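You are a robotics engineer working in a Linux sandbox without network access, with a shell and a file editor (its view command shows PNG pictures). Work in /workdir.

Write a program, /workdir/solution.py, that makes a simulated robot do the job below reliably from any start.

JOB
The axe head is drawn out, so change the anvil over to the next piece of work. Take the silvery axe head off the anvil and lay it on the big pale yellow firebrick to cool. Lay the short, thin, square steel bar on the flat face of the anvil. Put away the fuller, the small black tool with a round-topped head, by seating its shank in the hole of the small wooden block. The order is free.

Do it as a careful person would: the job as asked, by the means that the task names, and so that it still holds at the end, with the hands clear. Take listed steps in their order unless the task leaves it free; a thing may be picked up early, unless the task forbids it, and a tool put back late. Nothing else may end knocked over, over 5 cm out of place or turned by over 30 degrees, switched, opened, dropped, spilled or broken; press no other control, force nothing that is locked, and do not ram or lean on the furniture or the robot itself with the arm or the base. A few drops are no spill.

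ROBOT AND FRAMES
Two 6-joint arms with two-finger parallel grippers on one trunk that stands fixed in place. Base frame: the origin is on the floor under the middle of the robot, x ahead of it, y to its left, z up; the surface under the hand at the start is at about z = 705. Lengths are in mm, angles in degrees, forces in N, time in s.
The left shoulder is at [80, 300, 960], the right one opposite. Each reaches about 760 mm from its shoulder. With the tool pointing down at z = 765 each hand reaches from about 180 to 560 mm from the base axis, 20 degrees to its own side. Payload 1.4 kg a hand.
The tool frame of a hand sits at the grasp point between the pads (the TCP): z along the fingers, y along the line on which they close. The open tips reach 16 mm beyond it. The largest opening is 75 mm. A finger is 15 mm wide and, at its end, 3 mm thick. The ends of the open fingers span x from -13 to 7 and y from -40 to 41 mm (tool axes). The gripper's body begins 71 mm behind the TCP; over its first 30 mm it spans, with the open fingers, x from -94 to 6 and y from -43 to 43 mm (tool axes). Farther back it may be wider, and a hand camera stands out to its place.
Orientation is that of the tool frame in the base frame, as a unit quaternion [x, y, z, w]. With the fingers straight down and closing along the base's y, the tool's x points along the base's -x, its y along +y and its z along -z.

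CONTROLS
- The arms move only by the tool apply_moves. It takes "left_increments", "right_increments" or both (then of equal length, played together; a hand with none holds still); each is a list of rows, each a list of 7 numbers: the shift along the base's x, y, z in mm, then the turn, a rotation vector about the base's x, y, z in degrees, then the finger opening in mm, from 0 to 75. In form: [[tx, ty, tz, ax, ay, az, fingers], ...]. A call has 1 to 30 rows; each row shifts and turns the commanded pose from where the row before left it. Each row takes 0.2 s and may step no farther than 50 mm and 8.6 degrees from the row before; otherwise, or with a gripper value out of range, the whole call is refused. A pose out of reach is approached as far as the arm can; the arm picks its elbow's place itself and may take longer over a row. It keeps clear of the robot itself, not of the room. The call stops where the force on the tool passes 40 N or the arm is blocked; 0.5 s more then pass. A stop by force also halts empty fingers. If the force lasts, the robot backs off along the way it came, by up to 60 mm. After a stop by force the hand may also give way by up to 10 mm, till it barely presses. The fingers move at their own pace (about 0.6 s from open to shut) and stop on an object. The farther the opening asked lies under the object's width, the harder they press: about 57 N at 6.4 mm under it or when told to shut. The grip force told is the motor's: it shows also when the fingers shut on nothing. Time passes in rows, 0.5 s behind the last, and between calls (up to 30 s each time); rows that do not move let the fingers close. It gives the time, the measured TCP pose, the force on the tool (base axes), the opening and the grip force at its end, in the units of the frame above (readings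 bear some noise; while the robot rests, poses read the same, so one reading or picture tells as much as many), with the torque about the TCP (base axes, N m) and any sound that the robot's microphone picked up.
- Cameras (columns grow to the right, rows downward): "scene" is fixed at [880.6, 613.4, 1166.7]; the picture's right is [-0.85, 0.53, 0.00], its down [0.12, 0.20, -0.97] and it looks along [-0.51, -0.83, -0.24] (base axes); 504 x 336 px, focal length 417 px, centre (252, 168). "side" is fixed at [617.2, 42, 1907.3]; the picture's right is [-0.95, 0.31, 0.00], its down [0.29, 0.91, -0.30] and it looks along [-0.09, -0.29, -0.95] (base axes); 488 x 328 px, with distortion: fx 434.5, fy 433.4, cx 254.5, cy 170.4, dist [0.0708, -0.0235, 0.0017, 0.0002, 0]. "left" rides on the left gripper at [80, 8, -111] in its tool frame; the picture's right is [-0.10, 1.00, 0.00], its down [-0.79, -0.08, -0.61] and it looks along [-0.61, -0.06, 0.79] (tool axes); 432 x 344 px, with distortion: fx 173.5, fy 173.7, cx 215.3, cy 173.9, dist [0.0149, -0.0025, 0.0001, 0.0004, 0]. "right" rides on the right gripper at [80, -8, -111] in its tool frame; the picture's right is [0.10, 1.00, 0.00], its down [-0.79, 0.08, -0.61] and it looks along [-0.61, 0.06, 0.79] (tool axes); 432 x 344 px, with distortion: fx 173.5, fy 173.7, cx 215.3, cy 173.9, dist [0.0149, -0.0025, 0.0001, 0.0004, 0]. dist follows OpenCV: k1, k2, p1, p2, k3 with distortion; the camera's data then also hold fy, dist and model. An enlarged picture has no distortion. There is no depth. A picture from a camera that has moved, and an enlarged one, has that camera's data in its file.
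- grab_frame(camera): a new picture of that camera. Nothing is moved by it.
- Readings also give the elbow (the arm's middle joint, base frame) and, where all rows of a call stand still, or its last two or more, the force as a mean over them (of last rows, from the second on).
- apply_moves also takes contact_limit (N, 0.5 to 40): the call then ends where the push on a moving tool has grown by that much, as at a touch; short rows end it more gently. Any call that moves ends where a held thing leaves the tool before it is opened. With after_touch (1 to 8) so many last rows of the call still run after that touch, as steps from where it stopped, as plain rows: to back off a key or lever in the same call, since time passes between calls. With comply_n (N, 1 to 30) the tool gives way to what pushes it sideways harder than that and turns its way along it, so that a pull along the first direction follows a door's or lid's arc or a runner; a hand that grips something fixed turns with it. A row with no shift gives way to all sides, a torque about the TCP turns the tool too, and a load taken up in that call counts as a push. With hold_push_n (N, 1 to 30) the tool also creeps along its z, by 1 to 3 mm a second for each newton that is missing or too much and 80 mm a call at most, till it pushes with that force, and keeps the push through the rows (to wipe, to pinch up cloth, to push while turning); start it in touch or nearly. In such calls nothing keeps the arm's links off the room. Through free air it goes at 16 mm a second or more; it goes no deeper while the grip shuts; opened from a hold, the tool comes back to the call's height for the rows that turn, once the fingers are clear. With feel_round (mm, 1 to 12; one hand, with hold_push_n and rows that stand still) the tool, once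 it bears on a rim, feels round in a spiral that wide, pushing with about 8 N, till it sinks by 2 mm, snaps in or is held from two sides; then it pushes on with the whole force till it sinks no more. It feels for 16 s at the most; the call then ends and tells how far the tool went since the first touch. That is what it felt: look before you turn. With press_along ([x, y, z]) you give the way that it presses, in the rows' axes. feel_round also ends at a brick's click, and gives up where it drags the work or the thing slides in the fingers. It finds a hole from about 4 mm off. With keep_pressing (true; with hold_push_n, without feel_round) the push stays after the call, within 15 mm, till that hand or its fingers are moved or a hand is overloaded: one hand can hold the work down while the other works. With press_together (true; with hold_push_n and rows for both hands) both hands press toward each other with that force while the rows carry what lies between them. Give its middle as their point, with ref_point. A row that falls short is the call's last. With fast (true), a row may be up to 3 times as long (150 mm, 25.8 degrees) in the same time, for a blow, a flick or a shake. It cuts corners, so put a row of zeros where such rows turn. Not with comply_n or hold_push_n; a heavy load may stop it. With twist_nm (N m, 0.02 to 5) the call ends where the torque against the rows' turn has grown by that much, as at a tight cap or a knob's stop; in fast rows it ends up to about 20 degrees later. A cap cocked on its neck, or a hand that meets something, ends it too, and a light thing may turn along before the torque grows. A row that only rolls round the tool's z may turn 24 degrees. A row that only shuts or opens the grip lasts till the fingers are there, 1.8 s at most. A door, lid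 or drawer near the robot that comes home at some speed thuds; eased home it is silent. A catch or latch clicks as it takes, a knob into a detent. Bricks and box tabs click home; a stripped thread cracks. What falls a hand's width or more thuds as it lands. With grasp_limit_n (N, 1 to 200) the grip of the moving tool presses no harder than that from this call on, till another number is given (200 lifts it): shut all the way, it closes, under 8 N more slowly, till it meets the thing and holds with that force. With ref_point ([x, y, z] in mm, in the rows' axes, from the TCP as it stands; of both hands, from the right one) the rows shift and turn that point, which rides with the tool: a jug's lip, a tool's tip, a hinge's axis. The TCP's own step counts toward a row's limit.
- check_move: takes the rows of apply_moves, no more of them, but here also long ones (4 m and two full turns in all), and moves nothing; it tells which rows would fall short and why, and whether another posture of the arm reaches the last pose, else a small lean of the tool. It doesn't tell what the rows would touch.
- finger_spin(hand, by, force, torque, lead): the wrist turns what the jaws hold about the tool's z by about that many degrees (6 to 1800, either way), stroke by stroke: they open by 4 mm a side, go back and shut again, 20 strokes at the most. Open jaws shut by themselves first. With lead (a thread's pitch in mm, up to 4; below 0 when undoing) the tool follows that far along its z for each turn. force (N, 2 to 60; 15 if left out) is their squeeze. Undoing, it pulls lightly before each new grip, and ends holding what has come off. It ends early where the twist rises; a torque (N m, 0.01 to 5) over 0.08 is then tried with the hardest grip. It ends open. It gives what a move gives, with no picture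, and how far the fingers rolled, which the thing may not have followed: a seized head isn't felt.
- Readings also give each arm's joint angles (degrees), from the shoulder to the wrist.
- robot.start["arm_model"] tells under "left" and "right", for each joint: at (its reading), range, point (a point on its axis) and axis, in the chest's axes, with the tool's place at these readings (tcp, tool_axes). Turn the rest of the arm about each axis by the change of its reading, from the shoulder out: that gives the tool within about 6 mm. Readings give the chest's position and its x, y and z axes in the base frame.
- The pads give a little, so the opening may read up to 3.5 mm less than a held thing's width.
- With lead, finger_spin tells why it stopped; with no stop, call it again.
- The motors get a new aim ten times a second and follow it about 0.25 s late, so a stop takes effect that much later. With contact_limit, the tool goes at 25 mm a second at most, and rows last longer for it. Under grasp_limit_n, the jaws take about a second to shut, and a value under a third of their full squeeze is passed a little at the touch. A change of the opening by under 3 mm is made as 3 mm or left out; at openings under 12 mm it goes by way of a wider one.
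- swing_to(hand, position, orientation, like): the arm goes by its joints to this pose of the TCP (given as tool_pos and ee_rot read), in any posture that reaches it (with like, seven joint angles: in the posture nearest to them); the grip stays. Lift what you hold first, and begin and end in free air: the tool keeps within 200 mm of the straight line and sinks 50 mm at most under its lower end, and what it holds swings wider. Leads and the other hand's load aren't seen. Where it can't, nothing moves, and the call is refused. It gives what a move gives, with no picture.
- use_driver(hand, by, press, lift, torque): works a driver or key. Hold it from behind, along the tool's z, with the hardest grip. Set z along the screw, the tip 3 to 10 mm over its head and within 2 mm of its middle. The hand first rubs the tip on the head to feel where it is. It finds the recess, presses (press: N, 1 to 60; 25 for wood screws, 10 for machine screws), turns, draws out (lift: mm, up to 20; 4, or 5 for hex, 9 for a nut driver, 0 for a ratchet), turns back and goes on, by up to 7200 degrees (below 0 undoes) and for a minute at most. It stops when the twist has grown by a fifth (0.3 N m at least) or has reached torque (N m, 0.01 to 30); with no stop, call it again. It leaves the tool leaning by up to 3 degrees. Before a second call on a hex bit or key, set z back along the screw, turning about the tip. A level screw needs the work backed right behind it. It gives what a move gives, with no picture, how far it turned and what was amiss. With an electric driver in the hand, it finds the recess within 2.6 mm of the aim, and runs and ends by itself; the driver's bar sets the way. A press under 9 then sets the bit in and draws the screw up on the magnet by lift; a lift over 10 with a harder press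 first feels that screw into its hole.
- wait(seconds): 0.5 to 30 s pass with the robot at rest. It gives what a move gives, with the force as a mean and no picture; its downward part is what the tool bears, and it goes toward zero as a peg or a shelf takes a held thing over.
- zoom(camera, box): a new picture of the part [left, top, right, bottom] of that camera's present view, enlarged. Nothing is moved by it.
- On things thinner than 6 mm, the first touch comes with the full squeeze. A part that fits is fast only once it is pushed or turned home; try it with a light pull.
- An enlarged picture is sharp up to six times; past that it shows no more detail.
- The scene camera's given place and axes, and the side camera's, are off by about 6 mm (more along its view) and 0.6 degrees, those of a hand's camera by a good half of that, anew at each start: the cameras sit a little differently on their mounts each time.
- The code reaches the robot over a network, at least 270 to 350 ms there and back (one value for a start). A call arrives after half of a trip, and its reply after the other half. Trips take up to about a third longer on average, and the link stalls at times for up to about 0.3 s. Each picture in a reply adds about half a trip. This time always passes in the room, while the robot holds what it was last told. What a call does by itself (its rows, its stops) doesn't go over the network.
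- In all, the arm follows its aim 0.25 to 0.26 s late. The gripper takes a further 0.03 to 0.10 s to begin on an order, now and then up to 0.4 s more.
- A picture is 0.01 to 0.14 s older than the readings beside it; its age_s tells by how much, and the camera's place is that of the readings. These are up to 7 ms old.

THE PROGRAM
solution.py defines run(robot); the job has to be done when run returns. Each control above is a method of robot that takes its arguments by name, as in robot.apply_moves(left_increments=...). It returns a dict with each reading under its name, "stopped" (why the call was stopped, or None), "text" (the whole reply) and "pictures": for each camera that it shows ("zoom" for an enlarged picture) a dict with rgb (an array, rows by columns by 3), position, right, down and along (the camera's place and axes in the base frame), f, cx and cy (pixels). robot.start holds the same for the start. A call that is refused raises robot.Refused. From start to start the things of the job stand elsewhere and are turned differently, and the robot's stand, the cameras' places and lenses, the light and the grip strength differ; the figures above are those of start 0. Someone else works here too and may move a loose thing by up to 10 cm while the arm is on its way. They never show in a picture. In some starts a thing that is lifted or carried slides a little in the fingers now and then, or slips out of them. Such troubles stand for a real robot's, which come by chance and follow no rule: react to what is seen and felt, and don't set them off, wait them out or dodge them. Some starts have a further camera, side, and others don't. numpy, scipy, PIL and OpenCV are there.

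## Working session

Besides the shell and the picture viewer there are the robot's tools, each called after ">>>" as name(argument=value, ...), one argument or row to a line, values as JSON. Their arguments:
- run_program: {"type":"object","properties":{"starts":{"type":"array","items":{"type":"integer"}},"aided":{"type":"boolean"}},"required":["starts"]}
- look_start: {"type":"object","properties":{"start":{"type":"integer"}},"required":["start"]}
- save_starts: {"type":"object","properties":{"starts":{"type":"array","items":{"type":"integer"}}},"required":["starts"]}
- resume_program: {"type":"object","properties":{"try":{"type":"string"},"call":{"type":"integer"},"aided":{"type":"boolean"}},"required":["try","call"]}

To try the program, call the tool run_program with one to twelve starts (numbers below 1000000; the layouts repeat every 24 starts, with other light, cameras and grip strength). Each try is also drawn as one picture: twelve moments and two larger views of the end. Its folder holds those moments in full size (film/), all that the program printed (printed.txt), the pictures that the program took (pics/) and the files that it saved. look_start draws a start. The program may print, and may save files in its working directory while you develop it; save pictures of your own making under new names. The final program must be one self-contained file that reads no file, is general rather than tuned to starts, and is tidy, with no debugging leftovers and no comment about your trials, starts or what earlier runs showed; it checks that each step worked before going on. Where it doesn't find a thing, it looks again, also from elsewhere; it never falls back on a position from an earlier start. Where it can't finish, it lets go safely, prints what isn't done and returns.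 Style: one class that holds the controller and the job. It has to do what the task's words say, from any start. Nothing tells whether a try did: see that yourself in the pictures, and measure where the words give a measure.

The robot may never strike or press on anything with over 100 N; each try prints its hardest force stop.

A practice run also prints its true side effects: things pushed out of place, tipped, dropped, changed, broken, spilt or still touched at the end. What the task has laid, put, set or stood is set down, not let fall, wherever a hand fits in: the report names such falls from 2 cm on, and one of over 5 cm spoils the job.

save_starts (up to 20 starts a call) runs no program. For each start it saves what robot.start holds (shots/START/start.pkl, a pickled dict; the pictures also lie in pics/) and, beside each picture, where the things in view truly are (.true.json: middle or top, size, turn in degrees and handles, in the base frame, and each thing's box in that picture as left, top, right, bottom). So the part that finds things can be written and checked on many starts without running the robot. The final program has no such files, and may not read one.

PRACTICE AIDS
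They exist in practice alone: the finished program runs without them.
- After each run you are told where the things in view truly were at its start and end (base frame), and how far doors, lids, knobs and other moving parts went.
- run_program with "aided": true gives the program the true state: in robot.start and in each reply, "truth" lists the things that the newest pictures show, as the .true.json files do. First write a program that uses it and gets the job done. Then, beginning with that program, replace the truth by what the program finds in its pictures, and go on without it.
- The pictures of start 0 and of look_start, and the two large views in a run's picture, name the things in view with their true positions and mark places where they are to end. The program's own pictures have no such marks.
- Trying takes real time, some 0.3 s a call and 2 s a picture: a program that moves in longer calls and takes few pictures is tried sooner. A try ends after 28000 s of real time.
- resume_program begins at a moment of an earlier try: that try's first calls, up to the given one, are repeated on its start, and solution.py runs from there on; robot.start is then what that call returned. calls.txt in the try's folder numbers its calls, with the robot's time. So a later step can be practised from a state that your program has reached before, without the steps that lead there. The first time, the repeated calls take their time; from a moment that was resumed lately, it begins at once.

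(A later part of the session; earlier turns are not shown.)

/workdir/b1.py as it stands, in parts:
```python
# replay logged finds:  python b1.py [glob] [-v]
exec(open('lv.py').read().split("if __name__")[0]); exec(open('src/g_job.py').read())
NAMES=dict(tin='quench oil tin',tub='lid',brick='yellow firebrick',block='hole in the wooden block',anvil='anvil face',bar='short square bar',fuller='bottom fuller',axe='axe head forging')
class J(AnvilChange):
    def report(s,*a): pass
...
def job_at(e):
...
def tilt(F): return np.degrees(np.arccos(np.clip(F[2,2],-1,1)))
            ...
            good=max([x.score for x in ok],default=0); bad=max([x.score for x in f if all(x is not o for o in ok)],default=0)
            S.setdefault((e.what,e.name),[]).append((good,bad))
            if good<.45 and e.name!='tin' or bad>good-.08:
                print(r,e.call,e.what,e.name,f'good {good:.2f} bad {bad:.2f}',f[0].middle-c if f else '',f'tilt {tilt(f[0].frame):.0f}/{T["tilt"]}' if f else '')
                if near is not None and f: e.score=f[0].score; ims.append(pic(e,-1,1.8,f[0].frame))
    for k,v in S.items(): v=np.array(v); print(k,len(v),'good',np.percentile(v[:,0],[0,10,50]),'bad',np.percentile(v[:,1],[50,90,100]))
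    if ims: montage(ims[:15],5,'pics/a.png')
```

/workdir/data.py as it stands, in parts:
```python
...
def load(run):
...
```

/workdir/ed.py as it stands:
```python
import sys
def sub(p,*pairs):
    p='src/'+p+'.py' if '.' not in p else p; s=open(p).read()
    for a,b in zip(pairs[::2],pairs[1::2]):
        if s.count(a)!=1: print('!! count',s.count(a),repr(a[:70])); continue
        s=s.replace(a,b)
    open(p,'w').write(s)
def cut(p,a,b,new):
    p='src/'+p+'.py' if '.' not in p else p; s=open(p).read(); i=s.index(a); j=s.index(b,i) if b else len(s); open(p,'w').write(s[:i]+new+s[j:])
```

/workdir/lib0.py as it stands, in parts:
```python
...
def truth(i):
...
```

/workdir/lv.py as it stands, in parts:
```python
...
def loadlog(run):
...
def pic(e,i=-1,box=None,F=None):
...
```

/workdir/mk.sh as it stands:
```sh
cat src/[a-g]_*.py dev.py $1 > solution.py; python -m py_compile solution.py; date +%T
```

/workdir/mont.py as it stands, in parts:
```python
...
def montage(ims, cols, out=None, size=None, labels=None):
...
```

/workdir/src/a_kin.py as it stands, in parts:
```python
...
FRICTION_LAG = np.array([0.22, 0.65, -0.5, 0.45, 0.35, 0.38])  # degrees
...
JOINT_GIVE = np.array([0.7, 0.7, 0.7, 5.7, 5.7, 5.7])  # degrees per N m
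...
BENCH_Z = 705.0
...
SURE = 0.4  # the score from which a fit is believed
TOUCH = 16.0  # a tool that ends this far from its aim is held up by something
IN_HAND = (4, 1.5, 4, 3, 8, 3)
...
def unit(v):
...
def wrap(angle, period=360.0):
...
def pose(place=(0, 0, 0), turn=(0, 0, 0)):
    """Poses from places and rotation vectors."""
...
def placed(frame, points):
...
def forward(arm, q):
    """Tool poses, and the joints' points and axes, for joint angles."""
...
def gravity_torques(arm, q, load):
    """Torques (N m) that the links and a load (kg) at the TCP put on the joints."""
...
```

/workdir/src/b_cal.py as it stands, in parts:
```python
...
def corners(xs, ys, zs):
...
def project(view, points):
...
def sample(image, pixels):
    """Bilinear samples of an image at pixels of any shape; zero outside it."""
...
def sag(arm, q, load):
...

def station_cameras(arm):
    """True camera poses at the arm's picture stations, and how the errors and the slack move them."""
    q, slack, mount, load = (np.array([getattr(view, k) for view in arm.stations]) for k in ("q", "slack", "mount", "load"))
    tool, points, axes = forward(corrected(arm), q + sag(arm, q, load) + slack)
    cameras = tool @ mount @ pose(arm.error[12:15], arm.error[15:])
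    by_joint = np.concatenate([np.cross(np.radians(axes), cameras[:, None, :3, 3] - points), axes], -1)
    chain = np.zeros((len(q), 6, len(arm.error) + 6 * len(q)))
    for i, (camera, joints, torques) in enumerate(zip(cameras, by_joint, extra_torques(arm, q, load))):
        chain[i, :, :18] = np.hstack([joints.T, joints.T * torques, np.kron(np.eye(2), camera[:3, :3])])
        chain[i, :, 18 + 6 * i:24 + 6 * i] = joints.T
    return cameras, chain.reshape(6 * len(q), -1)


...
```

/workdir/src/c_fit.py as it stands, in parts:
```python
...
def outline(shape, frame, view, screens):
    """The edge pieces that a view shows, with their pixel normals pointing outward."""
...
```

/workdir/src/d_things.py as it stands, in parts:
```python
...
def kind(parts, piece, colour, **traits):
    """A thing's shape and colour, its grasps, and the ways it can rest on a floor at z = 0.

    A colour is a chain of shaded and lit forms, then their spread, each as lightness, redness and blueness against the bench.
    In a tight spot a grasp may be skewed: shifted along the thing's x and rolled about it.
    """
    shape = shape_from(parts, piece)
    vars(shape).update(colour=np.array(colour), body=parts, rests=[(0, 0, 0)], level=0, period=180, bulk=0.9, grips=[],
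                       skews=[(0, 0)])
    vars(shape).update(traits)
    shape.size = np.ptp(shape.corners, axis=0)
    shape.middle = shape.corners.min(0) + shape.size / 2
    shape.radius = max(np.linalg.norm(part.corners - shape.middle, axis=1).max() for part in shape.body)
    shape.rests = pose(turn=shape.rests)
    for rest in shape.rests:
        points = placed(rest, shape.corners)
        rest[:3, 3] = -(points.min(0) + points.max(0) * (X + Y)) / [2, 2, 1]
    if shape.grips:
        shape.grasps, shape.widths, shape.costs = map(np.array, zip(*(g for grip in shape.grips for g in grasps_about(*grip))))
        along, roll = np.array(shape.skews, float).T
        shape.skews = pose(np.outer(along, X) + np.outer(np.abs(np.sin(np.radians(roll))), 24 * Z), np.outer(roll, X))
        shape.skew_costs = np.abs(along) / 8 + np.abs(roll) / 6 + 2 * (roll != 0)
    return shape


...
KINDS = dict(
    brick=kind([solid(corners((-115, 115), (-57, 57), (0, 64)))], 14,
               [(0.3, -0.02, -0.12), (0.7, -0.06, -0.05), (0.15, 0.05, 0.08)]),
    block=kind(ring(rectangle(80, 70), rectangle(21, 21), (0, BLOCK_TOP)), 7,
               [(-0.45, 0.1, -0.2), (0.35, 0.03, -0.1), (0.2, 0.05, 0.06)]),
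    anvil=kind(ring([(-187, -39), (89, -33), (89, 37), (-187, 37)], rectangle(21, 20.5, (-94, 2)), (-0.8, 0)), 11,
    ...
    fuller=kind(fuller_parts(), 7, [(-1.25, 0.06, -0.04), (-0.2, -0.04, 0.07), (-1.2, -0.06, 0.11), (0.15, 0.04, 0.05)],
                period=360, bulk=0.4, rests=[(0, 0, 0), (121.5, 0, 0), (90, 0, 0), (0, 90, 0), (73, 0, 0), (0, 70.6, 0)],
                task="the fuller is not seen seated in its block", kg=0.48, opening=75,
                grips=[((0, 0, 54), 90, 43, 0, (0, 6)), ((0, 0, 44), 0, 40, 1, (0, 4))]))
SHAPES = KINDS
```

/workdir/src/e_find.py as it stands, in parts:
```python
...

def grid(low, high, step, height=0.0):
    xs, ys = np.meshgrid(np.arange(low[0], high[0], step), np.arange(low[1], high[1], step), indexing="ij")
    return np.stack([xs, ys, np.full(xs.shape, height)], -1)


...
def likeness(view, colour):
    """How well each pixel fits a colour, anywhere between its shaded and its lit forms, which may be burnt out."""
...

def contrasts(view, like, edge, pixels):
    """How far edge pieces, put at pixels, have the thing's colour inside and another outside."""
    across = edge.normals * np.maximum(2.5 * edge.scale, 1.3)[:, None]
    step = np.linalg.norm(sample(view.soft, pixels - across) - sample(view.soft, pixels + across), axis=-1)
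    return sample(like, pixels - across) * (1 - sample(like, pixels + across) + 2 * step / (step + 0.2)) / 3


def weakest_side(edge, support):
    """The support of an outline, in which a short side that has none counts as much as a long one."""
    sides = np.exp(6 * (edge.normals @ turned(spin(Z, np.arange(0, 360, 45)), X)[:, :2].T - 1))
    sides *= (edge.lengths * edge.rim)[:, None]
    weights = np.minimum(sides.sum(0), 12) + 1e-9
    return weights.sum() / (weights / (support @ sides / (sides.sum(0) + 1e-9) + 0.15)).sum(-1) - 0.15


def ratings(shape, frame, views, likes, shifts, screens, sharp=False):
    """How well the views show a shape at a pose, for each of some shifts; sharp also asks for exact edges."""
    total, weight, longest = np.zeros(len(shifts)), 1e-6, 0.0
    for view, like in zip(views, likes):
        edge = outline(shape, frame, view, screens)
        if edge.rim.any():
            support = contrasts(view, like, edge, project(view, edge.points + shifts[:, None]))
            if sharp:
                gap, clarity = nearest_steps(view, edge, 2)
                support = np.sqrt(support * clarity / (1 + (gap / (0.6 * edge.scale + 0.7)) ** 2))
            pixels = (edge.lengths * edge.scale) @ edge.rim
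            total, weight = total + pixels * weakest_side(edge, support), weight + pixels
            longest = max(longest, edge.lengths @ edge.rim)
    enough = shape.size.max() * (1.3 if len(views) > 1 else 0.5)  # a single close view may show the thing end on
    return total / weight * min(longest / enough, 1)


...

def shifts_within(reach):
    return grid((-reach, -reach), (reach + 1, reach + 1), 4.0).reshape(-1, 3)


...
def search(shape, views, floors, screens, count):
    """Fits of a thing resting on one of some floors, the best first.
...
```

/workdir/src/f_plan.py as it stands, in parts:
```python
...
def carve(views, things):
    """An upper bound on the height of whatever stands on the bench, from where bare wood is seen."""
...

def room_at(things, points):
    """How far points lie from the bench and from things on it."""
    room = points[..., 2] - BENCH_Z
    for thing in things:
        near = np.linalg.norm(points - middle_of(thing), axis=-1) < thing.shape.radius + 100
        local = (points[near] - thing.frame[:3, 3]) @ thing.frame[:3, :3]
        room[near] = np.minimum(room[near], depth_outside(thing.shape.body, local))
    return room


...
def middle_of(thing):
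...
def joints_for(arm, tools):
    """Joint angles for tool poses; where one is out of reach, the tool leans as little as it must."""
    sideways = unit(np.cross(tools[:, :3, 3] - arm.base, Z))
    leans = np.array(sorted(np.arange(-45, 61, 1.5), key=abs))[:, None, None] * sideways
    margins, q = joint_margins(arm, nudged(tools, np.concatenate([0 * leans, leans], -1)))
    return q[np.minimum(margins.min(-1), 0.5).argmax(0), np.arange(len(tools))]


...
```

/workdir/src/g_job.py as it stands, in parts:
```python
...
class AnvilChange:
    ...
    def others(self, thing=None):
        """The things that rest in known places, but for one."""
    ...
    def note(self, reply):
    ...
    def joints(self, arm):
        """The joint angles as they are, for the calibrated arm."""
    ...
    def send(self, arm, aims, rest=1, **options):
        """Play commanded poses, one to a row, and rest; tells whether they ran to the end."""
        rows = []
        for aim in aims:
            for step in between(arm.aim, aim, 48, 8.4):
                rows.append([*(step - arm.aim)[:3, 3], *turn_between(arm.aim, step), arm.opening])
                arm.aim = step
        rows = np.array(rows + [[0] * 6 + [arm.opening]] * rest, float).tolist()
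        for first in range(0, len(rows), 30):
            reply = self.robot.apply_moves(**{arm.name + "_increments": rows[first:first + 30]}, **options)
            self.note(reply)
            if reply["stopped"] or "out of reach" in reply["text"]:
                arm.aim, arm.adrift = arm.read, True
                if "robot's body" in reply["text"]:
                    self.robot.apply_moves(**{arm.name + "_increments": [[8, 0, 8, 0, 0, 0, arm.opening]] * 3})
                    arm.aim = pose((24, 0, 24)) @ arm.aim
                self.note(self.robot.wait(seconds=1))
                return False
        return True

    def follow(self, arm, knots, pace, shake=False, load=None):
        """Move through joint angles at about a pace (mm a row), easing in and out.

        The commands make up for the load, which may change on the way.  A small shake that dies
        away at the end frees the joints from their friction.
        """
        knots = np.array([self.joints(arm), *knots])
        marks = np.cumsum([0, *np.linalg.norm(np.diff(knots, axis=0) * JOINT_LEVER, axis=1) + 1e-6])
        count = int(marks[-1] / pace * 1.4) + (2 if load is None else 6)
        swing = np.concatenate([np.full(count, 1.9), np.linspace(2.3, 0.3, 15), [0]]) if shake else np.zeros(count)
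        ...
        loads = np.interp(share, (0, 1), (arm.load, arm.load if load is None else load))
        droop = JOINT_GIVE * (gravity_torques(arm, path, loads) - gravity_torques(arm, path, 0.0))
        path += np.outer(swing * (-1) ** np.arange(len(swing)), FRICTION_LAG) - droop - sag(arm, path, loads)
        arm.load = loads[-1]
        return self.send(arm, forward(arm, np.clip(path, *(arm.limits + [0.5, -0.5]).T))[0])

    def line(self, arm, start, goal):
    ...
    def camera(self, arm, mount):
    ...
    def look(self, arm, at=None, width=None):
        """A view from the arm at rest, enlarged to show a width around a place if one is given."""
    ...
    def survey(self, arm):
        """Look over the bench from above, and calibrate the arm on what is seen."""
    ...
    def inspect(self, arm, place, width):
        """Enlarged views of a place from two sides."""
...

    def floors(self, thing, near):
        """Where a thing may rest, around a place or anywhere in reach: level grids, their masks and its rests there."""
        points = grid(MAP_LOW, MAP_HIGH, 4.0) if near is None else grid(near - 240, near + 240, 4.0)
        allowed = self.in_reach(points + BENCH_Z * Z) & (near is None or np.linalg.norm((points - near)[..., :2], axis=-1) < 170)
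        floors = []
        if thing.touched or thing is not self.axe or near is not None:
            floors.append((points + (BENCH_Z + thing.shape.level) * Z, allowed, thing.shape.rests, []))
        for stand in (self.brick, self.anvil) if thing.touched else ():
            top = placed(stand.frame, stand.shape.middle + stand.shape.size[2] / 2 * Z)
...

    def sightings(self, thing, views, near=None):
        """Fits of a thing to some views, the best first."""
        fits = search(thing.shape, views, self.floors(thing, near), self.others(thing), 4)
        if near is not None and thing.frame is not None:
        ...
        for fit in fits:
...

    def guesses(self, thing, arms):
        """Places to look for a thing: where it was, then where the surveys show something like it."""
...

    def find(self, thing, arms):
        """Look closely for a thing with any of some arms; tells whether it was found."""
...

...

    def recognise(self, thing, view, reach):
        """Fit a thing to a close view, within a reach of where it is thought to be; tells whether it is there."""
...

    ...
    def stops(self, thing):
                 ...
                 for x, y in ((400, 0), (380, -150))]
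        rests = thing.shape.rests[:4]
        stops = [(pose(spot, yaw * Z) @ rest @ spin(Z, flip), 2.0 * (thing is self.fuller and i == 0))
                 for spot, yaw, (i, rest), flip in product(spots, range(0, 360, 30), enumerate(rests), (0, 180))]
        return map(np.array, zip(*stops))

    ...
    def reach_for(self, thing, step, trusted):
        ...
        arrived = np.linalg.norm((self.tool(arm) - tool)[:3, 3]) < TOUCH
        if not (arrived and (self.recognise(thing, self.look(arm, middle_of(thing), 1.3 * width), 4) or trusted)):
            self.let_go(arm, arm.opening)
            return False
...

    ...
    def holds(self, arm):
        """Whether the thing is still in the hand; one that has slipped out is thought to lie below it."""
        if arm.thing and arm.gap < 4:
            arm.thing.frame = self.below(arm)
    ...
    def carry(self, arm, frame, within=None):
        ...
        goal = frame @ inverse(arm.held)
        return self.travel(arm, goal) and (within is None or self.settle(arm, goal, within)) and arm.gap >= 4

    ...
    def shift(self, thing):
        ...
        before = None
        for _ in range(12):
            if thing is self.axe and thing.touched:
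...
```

View /workdir/pics/a.png

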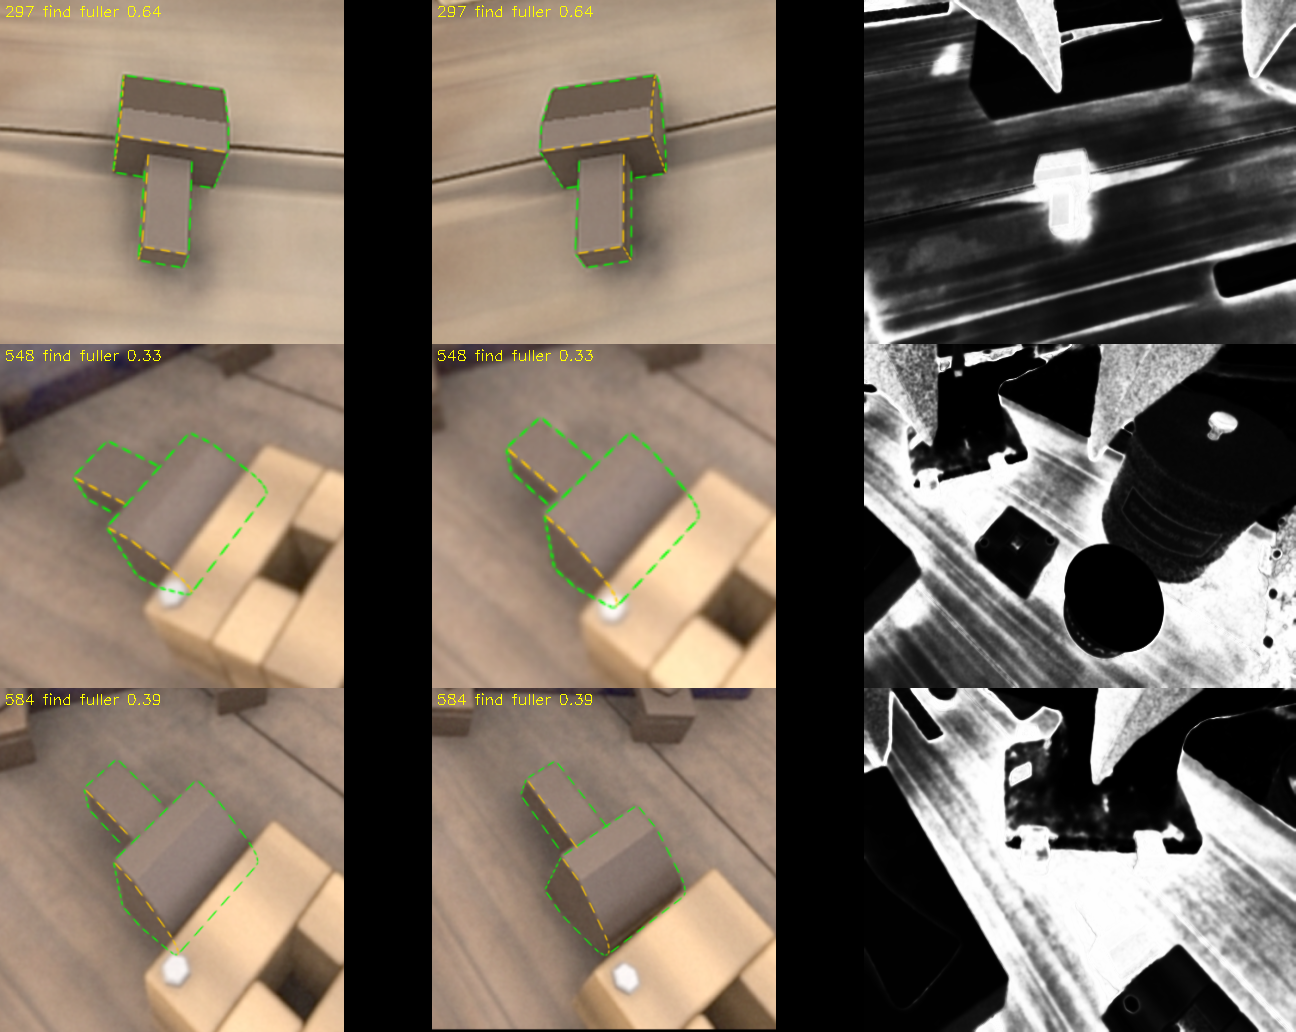

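```bash
cd /workdir; cat > e1.py <<'EOF'
from ed import *
sub('src/f_plan.py','''def room_at(things, points):
    """How far points lie from the bench and from things on it."""
    room = points[..., 2] - BENCH_Z
''','''def room_at(things, points, floor=BENCH_Z):
    """How far points lie from the bench and from things on it."""
    room = points[..., 2] - floor
''')
sub('src/e_find.py','''    return total / weight * min(longest / enough, 1)
''','''    room = room_at(screens, placed(frame, shape.probes) + shifts[:, None], -1e4).min(1)
    return total / weight * min(longest / enough, 1) * np.clip(room / 8 + 2, 0, 1)
''','"""How well the views show a shape at a pose, for each of some shifts; sharp also asks for exact edges."""','''"""How well the views show a shape at a pose, for each of some shifts; sharp also asks for exact edges.

    The screens are other things: they may hide the shape, and it can't lie inside them.
    """''')
sub('src/d_things.py','''    shape.radius =''','''    shape.probes = np.array([shape.middle, *(part.corners.mean(0) for part in parts), *shape.corners[[0, -1]]])
    shape.radius =''')
EOF
python e1.py; cat > h11.py <<'EOF'
src=open('b1.py').read(); exec(src[:src.rindex("if __name__")])
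for k,s in KINDS.items(): print(k,s.probes.round().tolist())
log,_=loadlog('016_start8'); ims=[]; seen=set()
for e in log:
    if e.what=='find' and e.name=='fuller' and e.call in(548,584,610) and e.call not in seen:
        seen.add(e.call); T=e.truth['bottom fuller']; c=np.array(T['centre']); sh=KINDS['fuller']; t=time.time()
        pl=grid(c-[100,110,0],c+[140,140,0],70,705).reshape(-1,3); pl=pl[room_at(e.others,pl+6*Z)>-20]
        f=search(sh,e.views,[(None,None,sh.rests,[(p,0) for p in pl])],e.others,4)
        print(e.call,len(pl),time.time()-t)
        for x in f[:4]: print('   ',f'{x.score:.2f}',placed(x.frame,sh.middle)-c,f'{tilt(x.frame):.0f}')
        j=job_at(e); j.fuller.touched=True; f=j.sightings(j.fuller,e.views,c+[8,-8,0])
        for x in f[:2]: e.score=x.score; ims.append(pic(e,-1,1.8,x.frame)); print('  s ',f'{x.score:.2f}',placed(x.frame,sh.middle)-c,f'{tilt(x.frame):.0f}')
montage(ims,4,'pics/a.png')
EOF
python h11.py
```

```text
brick [[0.0, 0.0, 32.0], [0.0, 0.0, 32.0], [-115.0, -57.0, 0.0], [115.0, 57.0, 64.0]]
block [[0.0, 0.0, 22.0], [-25.0, 0.0, 22.0], [0.0, -23.0, 22.0], [25.0, 0.0, 22.0], [0.0, 23.0, 22.0], [-40.0, 35.0, 0.0], [-10.0, 10.0, 44.0]]
anvil [[-49.0, -1.0, -0.0], [-146.0, 0.0, -0.0], [-72.0, -22.0, -0.0], [3.0, 2.0, -0.0], [-72.0, 25.0, -0.0], [-187.0, 37.0, -1.0], [-104.0, 12.0, 0.0]]
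tub [[0.0, 0.0, 5.0], [-0.0, -0.0, 5.0], [48.0, 0.0, 0.0], [46.0, -15.0, 10.0]]
tin [[0.0, 0.0, 98.0], [-0.0, -0.0, 95.0], [-0.0, -0.0, 193.0], [75.0, 0.0, 0.0], [76.0, -25.0, 196.0]]
axe [[-12.0, -12.0, 7.0], [-74.0, -14.0, 3.0], [-42.0, -8.0, 6.0], [-12.0, -1.0, 8.0], [12.0, 1.0, 9.0], [34.0, -0.0, 8.0], [58.0, -2.0, 7.0], [-81.0, -43.0, 0.0], [70.0, 16.0, 21.0]]
bar [[0.0, 0.0, 0.0], [0.0, 0.0, 0.0], [-85.0, -6.0, -6.0], [85.0, 6.0, 6.0]]
fuller [[0.0, 0.0, 35.0], [0.0, -0.0, 59.0], [0.0, 0.0, 18.0], [-22.0, -20.0, 36.0], [9.0, 9.0, 36.0]]
548 16 36.18530583381653
    0.27 [48.13 64.32  3.67] 122
    0.25 [-16.21  -6.66  15.92] 0
    0.25 [-16.25  -6.62  15.91] 0
    0.25 [ -81.34 -117.34   15.13] 0
  s  0.38 [178.96  71.79 212.09] 90
  s  0.23 [-113.07  -85.31   13.31] 0
584 16 30.173320531845093
    0.36 [ -95.03 -102.96   -1.19] 73
    0.27 [-16.37  -7.67  15.83] 0
    0.27 [-16.31  -7.65  16.39] 0
    0.27 [17.1   8.34 15.15] 0
  s  0.22 [ -78.11 -108.91   15.43] 0
  s  0.22 [ 63.11 -44.68  13.83] 0
610 16 36.979448080062866
    0.29 [47.95 64.47  3.81] 122
    0.29 [48.1  64.65  3.69] 122
    0.26 [-16.13  -6.75  15.74] 0
    0.26 [ 67.76 -44.07   3.22] 122
  s  0.47 [179.24  73.27 211.7 ] 90
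  s  0.24 [-113.58  -85.01   13.48] 0
```

View /workdir/pics/a.png

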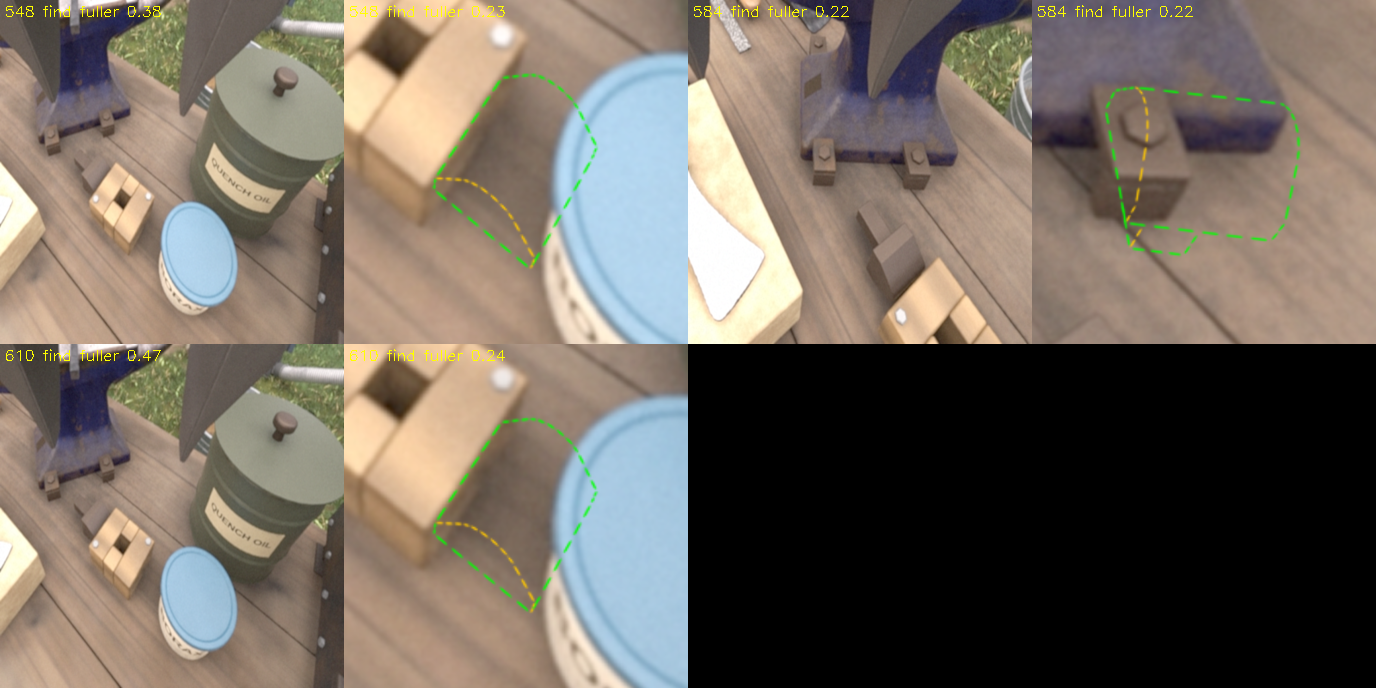

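```bash
cd /workdir; cat > h12.py <<'EOF'
src=open('b1.py').read(); exec(src[:src.rindex("if __name__")])
log,_=loadlog('016_start8'); seen=set()
def rate(shape,frame,views,likes,shifts,screens):
    R=np.zeros((3,len(shifts))); w=1e-6; longest=0
    for view,like in zip(views,likes):
        edge=outline(shape,frame,view,screens)
        if not edge.rim.any(): continue
        px=project(view,edge.points+shifts[:,None]); across=edge.normals*np.maximum(2.5*edge.scale,1.3)[:,None]
        step=np.linalg.norm(sample(view.soft,px-across)-sample(view.soft,px+across),axis=-1); li=sample(like,px-across); lo=sample(like,px+across)
        sup=li*(1-lo+2*step/(step+.2))/3; inner=li*lo*step/(step+.2)
        p=(edge.lengths*edge.scale)@edge.rim; Li=edge.lengths*~edge.rim
        R+=p*np.array([weakest_side(edge,sup),sup@(edge.lengths*edge.rim)/(edge.lengths@edge.rim),(inner@Li+.25*10)/(Li.sum()+10)]); w+=p; longest=max(longest,edge.lengths@edge.rim)
    room=room_at(screens,placed(frame,shape.probes)+shifts[:,None],-1e4).min(1)
    return R/w*min(longest/91,1)*np.clip(room/8+2,0,1)
for e in log:
    if e.what=='find' and e.name=='fuller' and e.call in(548,584,297) and e.call not in seen:
        seen.add(e.call); T=e.truth['bottom fuller']; c=np.array(T['centre']); sh=KINDS['fuller']
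        likes=[likeness(v,sh.colour) for v in e.views]; S=shifts_within(80); out=[]
        for yaw in range(0,360,12):
            for i,r in enumerate(sh.rests):
                F=pose([c[0],c[1],705],yaw*Z)@r; out.append((yaw,i,rate(sh,F,e.views,likes,S,e.others)))
        ty={297:41}.get(e.call,-48)
        for nm,f in dict(weak=lambda R:R[0],mean=lambda R:R[1],wi=lambda R:R[0]*(1+R[2]),w2=lambda R:R[0]*(.5+R[2]),w3=lambda R:R[0]*R[2],m2=lambda R:R[1]*(.5+R[2]),add=lambda R:R[0]+.5*R[2]).items():
            sc=np.array([f(R).max() for _,_,R in out]); true=[k for k,(y,i,R) in enumerate(out) if i==2 and abs(wrap(y-ty))<=12]
            t=max(f(out[k][2])[np.linalg.norm(S,axis=1)<12].max() for k in true); print(e.call,nm,f'true {t:.2f} max {sc.max():.2f} rank {(sc>t).sum()}')
EOF
python h12.py
```

```text
297 weak true 0.50 max 0.50 rank 0
297 mean true 0.50 max 0.50 rank 0
297 wi true 0.76 max 0.76 rank 0
297 w2 true 0.51 max 0.51 rank 0
297 w3 true 0.27 max 0.27 rank 0
297 m2 true 0.51 max 0.51 rank 0
297 add true 0.76 max 0.76 rank 0
548 weak true 0.29 max 0.39 rank 160
548 mean true 0.30 max 0.41 rank 175
548 wi true 0.45 max 0.56 rank 47
548 w2 true 0.31 max 0.37 rank 28
548 w3 true 0.16 max 0.17 rank 5
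548 m2 true 0.32 max 0.38 rank 62
548 add true 0.57 max 0.61 rank 6
584 weak true 0.33 max 0.39 rank 44
584 mean true 0.33 max 0.43 rank 119
584 wi true 0.49 max 0.53 rank 6
584 w2 true 0.34 max 0.34 rank 1
584 w3 true 0.19 max 0.19 rank 0
584 m2 true 0.35 max 0.43 rank 5
584 add true 0.61 max 0.61 rank 0
```

```bash
cd /workdir; cat > e1.py <<'EOF'
from ed import *
cut('e_find','def contrasts(','def weakest_side','''def contrasts(view, like, edge, pixels):
    """How far edge pieces, put at pixels, have the thing's colour inside and, on its rim, another outside."""
    across = edge.normals * np.maximum(2.5 * edge.scale, 1.3)[:, None]
    step = np.linalg.norm(sample(view.soft, pixels - across) - sample(view.soft, pixels + across), axis=-1)
    step, outside = step / (step + 0.2), sample(like, pixels + across)
    return sample(like, pixels - across) * np.where(edge.rim, (1 - outside + 2 * step) / 3, outside * step)


''')
sub('e_find','''            support = contrasts(view, like, edge, project(view, edge.points + shifts[:, None]))
''','''            support = contrasts(view, like, edge, project(view, edge.points + shifts[:, None]))
            creases = (support @ (edge.lengths * ~edge.rim) + 4) / (edge.lengths @ ~edge.rim + 10)
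            CR.append(creases[0])
''','pixels * weakest_side(edge, support), weight','pixels * weakest_side(edge, support) * (1 + KC * (creases - 0.4)), weight')
sub('e_find','def grid(','import os; KC=float(os.environ.get("KC",0)); CR=[]\ndef grid(')
sub('b1.py',"            S.setdefault((e.what,e.name),[]).append((good,bad))\n","""            cr=[]
            for x in ok[:1]+[x for x in f if all(x is not o for o in ok)][:1]*len(ok[:1]):
                CR.clear(); ratings(t.shape,x.frame,e.views,[likeness(v,t.shape.colour) for v in e.views],np.zeros((1,3)),j.others(t)); cr.append(np.mean(CR))
            S.setdefault((e.what,e.name),[]).append((good,bad,*(cr+[np.nan]*2)[:2]))
""","np.percentile(v[:,1],[50,90,100]))","np.percentile(v[:,1],[50,90,100]),'crease good',np.nanpercentile(v[:,2],[0,10,50]),'bad',np.nanpercentile(v[:,3],[50,90]))")
EOF
python e1.py; R='015_start1,015_start4,016_*,012_start14'; (KC=0 OMP_NUM_THREADS=1 python b1.py $R > o0.txt 2>&1) & (KC=1.2 OMP_NUM_THREADS=1 python b1.py $R > o1.txt 2>&1); wait; grep '^(' o0.txt; echo; grep '^(' o1.txt
```

```text
Still running in the background as job /tmp/bash_jobs.1000/316178b6e967 (pid 6553).
```

```bash
cd /workdir; cat > e2.py <<'EOF'
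from ed import *
sub('g_job','''                arm.aim, arm.adrift = arm.read, True
                if "robot's body" in reply["text"]:
                    self.robot.apply_moves(**{arm.name + "_increments": [[8, 0, 8, 0, 0, 0, arm.opening]] * 3})
                    arm.aim = pose((24, 0, 24)) @ arm.aim
                self.note(self.robot.wait(seconds=1))
                return False
''','''                if "robot's body" in reply["text"]:
                    self.robot.apply_moves(**{arm.name + "_increments": [[8, 0, 8, 0, 0, 0, arm.opening]] * 3})
                self.note(self.robot.wait(seconds=1))
                arm.load *= arm.gap >= EMPTY
                arm.aim, arm.adrift = commands_for(arm, self.joints(arm), arm.load), True
                return False
''','''        droop = JOINT_GIVE * (gravity_torques(arm, path, loads) - gravity_torques(arm, path, 0.0))
        path += np.outer(swing * (-1) ** np.arange(len(swing)), FRICTION_LAG) - droop - sag(arm, path, loads)
        arm.load = loads[-1]
        return self.send(arm, forward(arm, np.clip(path, *(arm.limits + [0.5, -0.5]).T))[0])
''','''        path += np.outer(swing * (-1) ** np.arange(len(swing)), FRICTION_LAG)
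        arm.load = loads[-1]
        return self.send(arm, commands_for(arm, path, loads))
''','if arm.thing and arm.gap < 4:','if arm.thing and arm.gap < EMPTY:','and arm.gap >= 4','and arm.gap >= EMPTY',
'        rests = thing.shape.rests[:4]\n','','enumerate(rests), (0, 180))]','enumerate(thing.shape.lays), (0, 180))]',
'for _ in range(12):','for _ in range(20):',
'''        if not (arrived and (self.recognise(thing, self.look(arm, middle_of(thing), 1.3 * width), 4) or trusted)):
''','''        trusted |= unit(self.camera(arm, arm.mount)[:3, 3] - middle_of(thing))[2] < 0.25  # a grazing look shows too little
        if not (arrived and (self.recognise(thing, self.look(arm, middle_of(thing), 1.3 * width), 4) or trusted)):
''')
sub('a_kin','TOUCH = 16.0','EMPTY = 4.0  # shut fingers that are closer than this hold nothing\nTOUCH = 16.0')
sub('b_cal','def station_cameras(arm):','''def commands_for(arm, q, load):
    """The poses to command so that the soft joints come to given angles under a load."""
    droop = JOINT_GIVE * (gravity_torques(arm, q, load) - gravity_torques(arm, q, 0.0))
    return forward(arm, np.clip(q - droop - sag(arm, q, load), *(arm.limits + [1.5, -1.5]).T))[0]


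def station_cameras(arm):''')
sub('d_things','''    shape.rests = pose(turn=shape.rests)
    for rest in shape.rests:
''','''    shape.rests, shape.lays = pose(turn=shape.rests), pose(turn=traits.get("lays", shape.rests))
    for rest in (*shape.rests, *shape.lays):
''','''(0, 70.6, 0)],
''','''(0, 70.6, 0)],
                lays=[(0, 0, 0), (121.5, 0, 0), (94, 0, 0), (0, 90, 0)],
''','and the ways it can rest on a floor at z = 0.','and the ways it can rest, and be laid, on a floor at z = 0.')
sub('f_plan','np.minimum(margins.min(-1), 0.5)','np.minimum(margins.min(-1), 1.5)')
EOF
python e2.py; grep -n "def sag" -A3 src/b_cal.py
```

```text
146:def sag(arm, q, load):
147-    return arm.error[6:12] * extra_torques(arm, q, load)
148-
149-
```

```bash
cd /workdir; cat /tmp/bash_jobs.1000/316178b6e967/stdout; grep -v '^(' o1.txt | grep -v survey
```

```text
('survey', 'brick') 8 good [0.59 0.63 0.7 ] bad [0.21 0.23 0.24] crease good [0.49 0.5  0.57] bad [0.41 0.52]
('survey', 'axe') 7 good [0.   0.36 0.61] bad [0.39 0.47 0.56] crease good [0.46 0.49 0.55] bad [0.29 0.32]
('survey', 'bar') 7 good [0.31 0.32 0.37] bad [0.32 0.34 0.36] crease good [0.33 0.37 0.4 ] bad [0.26 0.32]
('survey', 'fuller') 7 good [0.55 0.56 0.61] bad [0.29 0.38 0.41] crease good [0.43 0.44 0.5 ] bad [0.21 0.38]
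('find', 'axe') 21 good [0.53 0.6  0.65] bad [0.26 0.4  0.46] crease good [0.12 0.14 0.2 ] bad [0.26 0.37]
('find', 'bar') 32 good [0.41 0.43 0.51] bad [0.26 0.3  0.4 ] crease good [0.37 0.45 0.5 ] bad [0.14 0.24]
('find', 'fuller') 40 good [0.   0.   0.64] bad [0.31 0.46 0.78] crease good [0.14 0.18 0.49] bad [0.22 0.39]
('survey', 'tub') 4 good [0.65 0.66 0.71] bad [0. 0. 0.] crease good [0.09 0.11 0.19] bad [nan nan]
('survey', 'tin') 4 good [0.43 0.43 0.45] bad [0.13 0.2  0.22] crease good [0.4  0.41 0.45] bad [0.13 0.26]
('find', 'brick') 11 good [0.81 0.82 0.85] bad [0.26 0.43 0.48] crease good [0.39 0.45 0.6 ] bad [0.29 0.52]

('survey', 'brick') 8 good [0.75 0.78 0.86] bad [0.19 0.24 0.25] crease good [0.49 0.5  0.57] bad [0.41 0.51]
('survey', 'axe') 7 good [0.61 0.67 0.75] bad [0.34 0.45 0.59] crease good [0.45 0.46 0.53] bad [0.29 0.37]
('survey', 'bar') 7 good [0.34 0.35 0.38] bad [0.28 0.32 0.34] crease good [0.33 0.37 0.4 ] bad [0.29 0.33]
('survey', 'fuller') 7 good [0.57 0.62 0.67] bad [0.23 0.41 0.43] crease good [0.43 0.44 0.51] bad [0.27 0.37]
('find', 'axe') 21 good [0.38 0.44 0.48] bad [0.27 0.38 0.43] crease good [0.12 0.14 0.2 ] bad [0.34 0.4 ]
('find', 'bar') 32 good [0.46 0.51 0.61] bad [0.18 0.25 0.39] crease good [0.39 0.45 0.51] bad [0.14 0.25]
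('find', 'fuller') 40 good [0.  0.  0.7] bad [0.25 0.48 0.86] crease good [0.18 0.18 0.49] bad [0.4  0.54]
('survey', 'tub') 4 good [0.42 0.43 0.53] bad [0. 0. 0.] crease good [0.09 0.11 0.19] bad [nan nan]
('survey', 'tin') 4 good [0.46 0.46 0.47] bad [0.09 0.18 0.21] crease good [0.43 0.44 0.45] bad [0.18 0.33]
('find', 'brick') 11 good [0.84 0.89 1.02] bad [0.27 0.51 0.53] crease good [0.39 0.45 0.6 ] bad [0.48 0.57]
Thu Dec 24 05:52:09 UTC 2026
numpy/lib/_nanfunctions_impl.py:1406: RuntimeWarning: All-NaN slice encountered
  return _nanquantile_unchecked(
015_start1 53 find bar good 0.47 bad 0.39 [-1.77 -2.11 -1.25] tilt 0/0
015_start1 114 find fuller good 0.45 bad 0.17 [ 1.67 -2.45 -6.44] tilt 0/0
016_start3 57 find axe good 0.42 bad 0.15 [-3.08 -0.23 -5.08] tilt 5/4
016_start3 140 find axe good 0.44 bad 0.12 [-3.46 -0.23 -3.09] tilt 3/4
016_start8 548 find fuller good 0.00 bad 0.41 [190.1   74.38 210.39] tilt 71/90
016_start8 584 find fuller good 0.00 bad 0.21 [ 69.31 -56.05   1.27] tilt 90/90
016_start8 594 find fuller good 0.00 bad 0.23 [-53.23   1.18  -0.5 ] tilt 73/90
016_start8 602 find axe good 0.38 bad 0.20 [-4.16 -0.88 -4.55] tilt 6/4
016_start8 610 find fuller good 0.00 bad 0.51 [191.45  58.   225.64] tilt 0/90
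016_start8 648 find fuller good 0.00 bad 0.30 [ -89.2  -108.89    0.08] tilt 90/90
016_start8 652 find fuller good 0.00 bad 0.21 [ 34.79 -51.08  15.44] tilt 0/90
012_start14 234 find fuller good 0.00 bad 0.86 [14.03  4.73  3.27] tilt 0/0
```

```bash
cd /workdir; cat > e1.py <<'EOF'
from ed import *
sub('e_find','import os; KC=float(os.environ.get("KC",0)); CR=[]\n','','''            creases = (support @ (edge.lengths * ~edge.rim) + 4) / (edge.lengths @ ~edge.rim + 10)
            CR.append(creases[0])
            if sharp:
''','''            creases = 0.45 + 1.4 * (support @ (edge.lengths * ~edge.rim) + 4) / (edge.lengths @ ~edge.rim + 10)
            if sharp:
                creases = np.maximum(creases, 0.9)
''',' * (1 + KC * (creases - 0.4)), weight',' * creases, weight')
cut('b1.py','            cr=[]','            if good<.45','            S.setdefault((e.what,e.name),[]).append((good,bad))\n')
sub('b1.py',",'crease good',np.nanpercentile(v[:,2],[0,10,50]),'bad',np.nanpercentile(v[:,3],[50,90]))",")")
EOF
python e1.py; python h11.py | tail -n +9
```

```text
548 16 37.87991261482239
    0.28 [-2.79  2.1  -1.1 ] 73
    0.27 [46.29 76.52  3.22] 122
    0.26 [-15.32  -9.1   14.92] 0
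    0.25 [ 72.98 -58.22  -1.52] 73
  s  0.41 [190.1   74.38 210.39] 71
  s  0.21 [-113.07  -85.31   13.31] 0
584 16 35.436561584472656
    0.51 [-4.14  0.87 -3.41] 90
    0.36 [ -82.54 -117.61   15.45] 0
    0.27 [-16.33  -7.63  16.4 ] 0
    0.25 [48.33 79.22  3.47] 122
  s  0.25 [ -74.99 -110.06   15.96] 0
  s  0.21 [ 69.31 -56.05   1.27] 90
610 16 36.01489996910095
    0.42 [-5.77 -0.19 -0.94] 90
    0.28 [-15.23  -9.12  14.8 ] 0
    0.26 [48.31 67.86  3.85] 121
    0.26 [51.59 76.79 -1.28] 73
  s  0.52 [191.45  58.   225.64] 0
  s  0.26 [-129.82   67.56   15.04] 0
```

```bash
cd /workdir; cat > e1.py <<'EOF'
from ed import *
sub('g_job','''    def floors(self, thing, near):
        """Where a thing may rest, around a place or anywhere in reach: level grids, their masks and its rests there."""
''','''    def floors(self, thing, near, comb):
        """Where a thing may rest, around a place or anywhere in reach; comb tries the bench whatever its colour."""
''','''            floors.append((points + (BENCH_Z + thing.shape.level) * Z, allowed, thing.shape.rests, []))
''','''            bench = points + (BENCH_Z + thing.shape.level) * Z
            places = [(place, 0) for place in bench[6::18, 6::18][allowed[6::18, 6::18]] if comb]
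            floors.append((bench, allowed, thing.shape.rests, places))
''','def sightings(self, thing, views, near=None):','def sightings(self, thing, views, near=None, comb=False):','self.floors(thing, near), self','self.floors(thing, near, comb), self')
cut('g_job','    def find(self','    def recognise','''    def examine(self, thing, arms, place, comb):
        """Fits of a thing to close views of a place, the best first: those near the place, and the places of the others."""
        arm = min(arms, key=lambda arm: np.linalg.norm(place - arm.base) + 300 * (not arm.survey) + 100 * arm.parked)
        views = list(self.inspect(arm, place, 330))
        for closely in (False, True)[:1 + comb]:
            fits = [fit for fit in self.sightings(thing, views, place, closely) if fit.score > 0.6 * SURE]
            for fit in fits[:2]: self.report("find", thing, fit, views)
            near = [fit for fit in fits if np.linalg.norm(fit.middle - place) < 90]
            if fits and fits[0].score > 1.4 * SURE or near and near[0].score > 1.1 * SURE:
                break
        return near, [fit.middle for fit in fits[:2] if np.linalg.norm(fit.middle - place) >= 90]

    def find(self, thing, arms):
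        """Look closely for a thing with any of some arms; tells whether it was found."""
        best = Record(score=0)
        for count, guess in enumerate(self.guesses(thing, arms)):
            fits, leads = self.examine(thing, arms, guess, thing.touched and count == 0)
            best = max([best, *fits], key=lambda fit: fit.score)
            while leads and best.score < 1.1 * SURE:
                best = max([best, *self.examine(thing, arms, leads.pop(0), False)[0]], key=lambda fit: fit.score)
            if best.score > 1.1 * SURE:
                break
        if best.score < 0.9 * SURE:
            return False
        sunk = -room_at(self.others(thing), placed(best.frame, thing.shape.corners)).min()
        thing.frame = pose(np.clip(sunk, 0, 10) * Z) @ best.frame
        return True

    def spot(self, thing, arm, least):
        """Give a thing that has no place yet the one that an arm's survey shows; tells whether it has one."""
        for fit in self.sightings(thing, arm.survey)[:1] if thing.frame is None else ():
            self.report("survey", thing, fit, arm.survey)
            if fit.score > least:
                thing.frame = fit.frame
        return thing.frame is not None

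    def find_stands(self):
        """Survey till the brick, the block and the anvil are found, and map the bench."""
        for arm in self.arms * 2:
            self.survey(arm)
            if all([self.spot(stand, arm, SURE) for stand in (self.brick, self.block, self.anvil)]):
                arms = [arm for arm in self.arms if arm.survey]
                for thing in self.things.values():
                    self.spot(thing, min(arms, key=lambda arm: np.linalg.norm(arm.base - middle_of(self.block))), 0.75 * SURE)
                self.unknown = carve([view for arm in arms for view in arm.survey], self.others())
                return True
        return False

''')
EOF
python e1.py; sh mk.sh; python -c "import solution"
```

```text
05:56:09
```

```bash
cd /workdir; cat > e1.py <<'EOF'
from ed import *
cut('g_job','    def examine(self','        if best.score < 0.9','''    def examine(self, thing, arms, place, comb=False):
        """The best fit of a thing to close views of a place, and the fits that lie too far aside to be trusted."""
        arm = min(arms, key=lambda arm: np.linalg.norm(place - arm.base) + 300 * (not arm.survey) + 100 * arm.parked)
        views = list(self.inspect(arm, place, 330))
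        for combing in (False, True)[:1 + comb]:
            fits = [fit for fit in self.sightings(thing, views, place, combing) if fit.score > 0.6 * SURE]
            for fit in fits[:2]: self.report("find", thing, fit, views)
            best = best_of(fit for fit in fits if np.linalg.norm(fit.middle - place) < 90)
            if best.score > 1.1 * SURE or best_of(fits).score > 1.4 * SURE:
                break
        return best, [fit for fit in fits[:2] if fit.score > best.score]

    def find(self, thing, arms):
        """Look closely for a thing with any of some arms; tells whether it was found."""
        best = best_of([])
        for count, guess in enumerate(self.guesses(thing, arms)):
            fit, leads = self.examine(thing, arms, guess, thing.touched and count == 0)
            best = best_of([best, fit])
            for lead in leads:
                if lead.score > best.score:
                    best = best_of([best, self.examine(thing, arms, lead.middle)[0]])
            if best.score > 1.1 * SURE:
                break
''')
sub('e_find','def shifts_within','''def best_of(fits):
    return max(fits, key=lambda fit: fit.score, default=Record(score=0))


def shifts_within''')
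EOF
python e1.py; sh mk.sh; python -c "import solution"
```

```text
05:56:29
```

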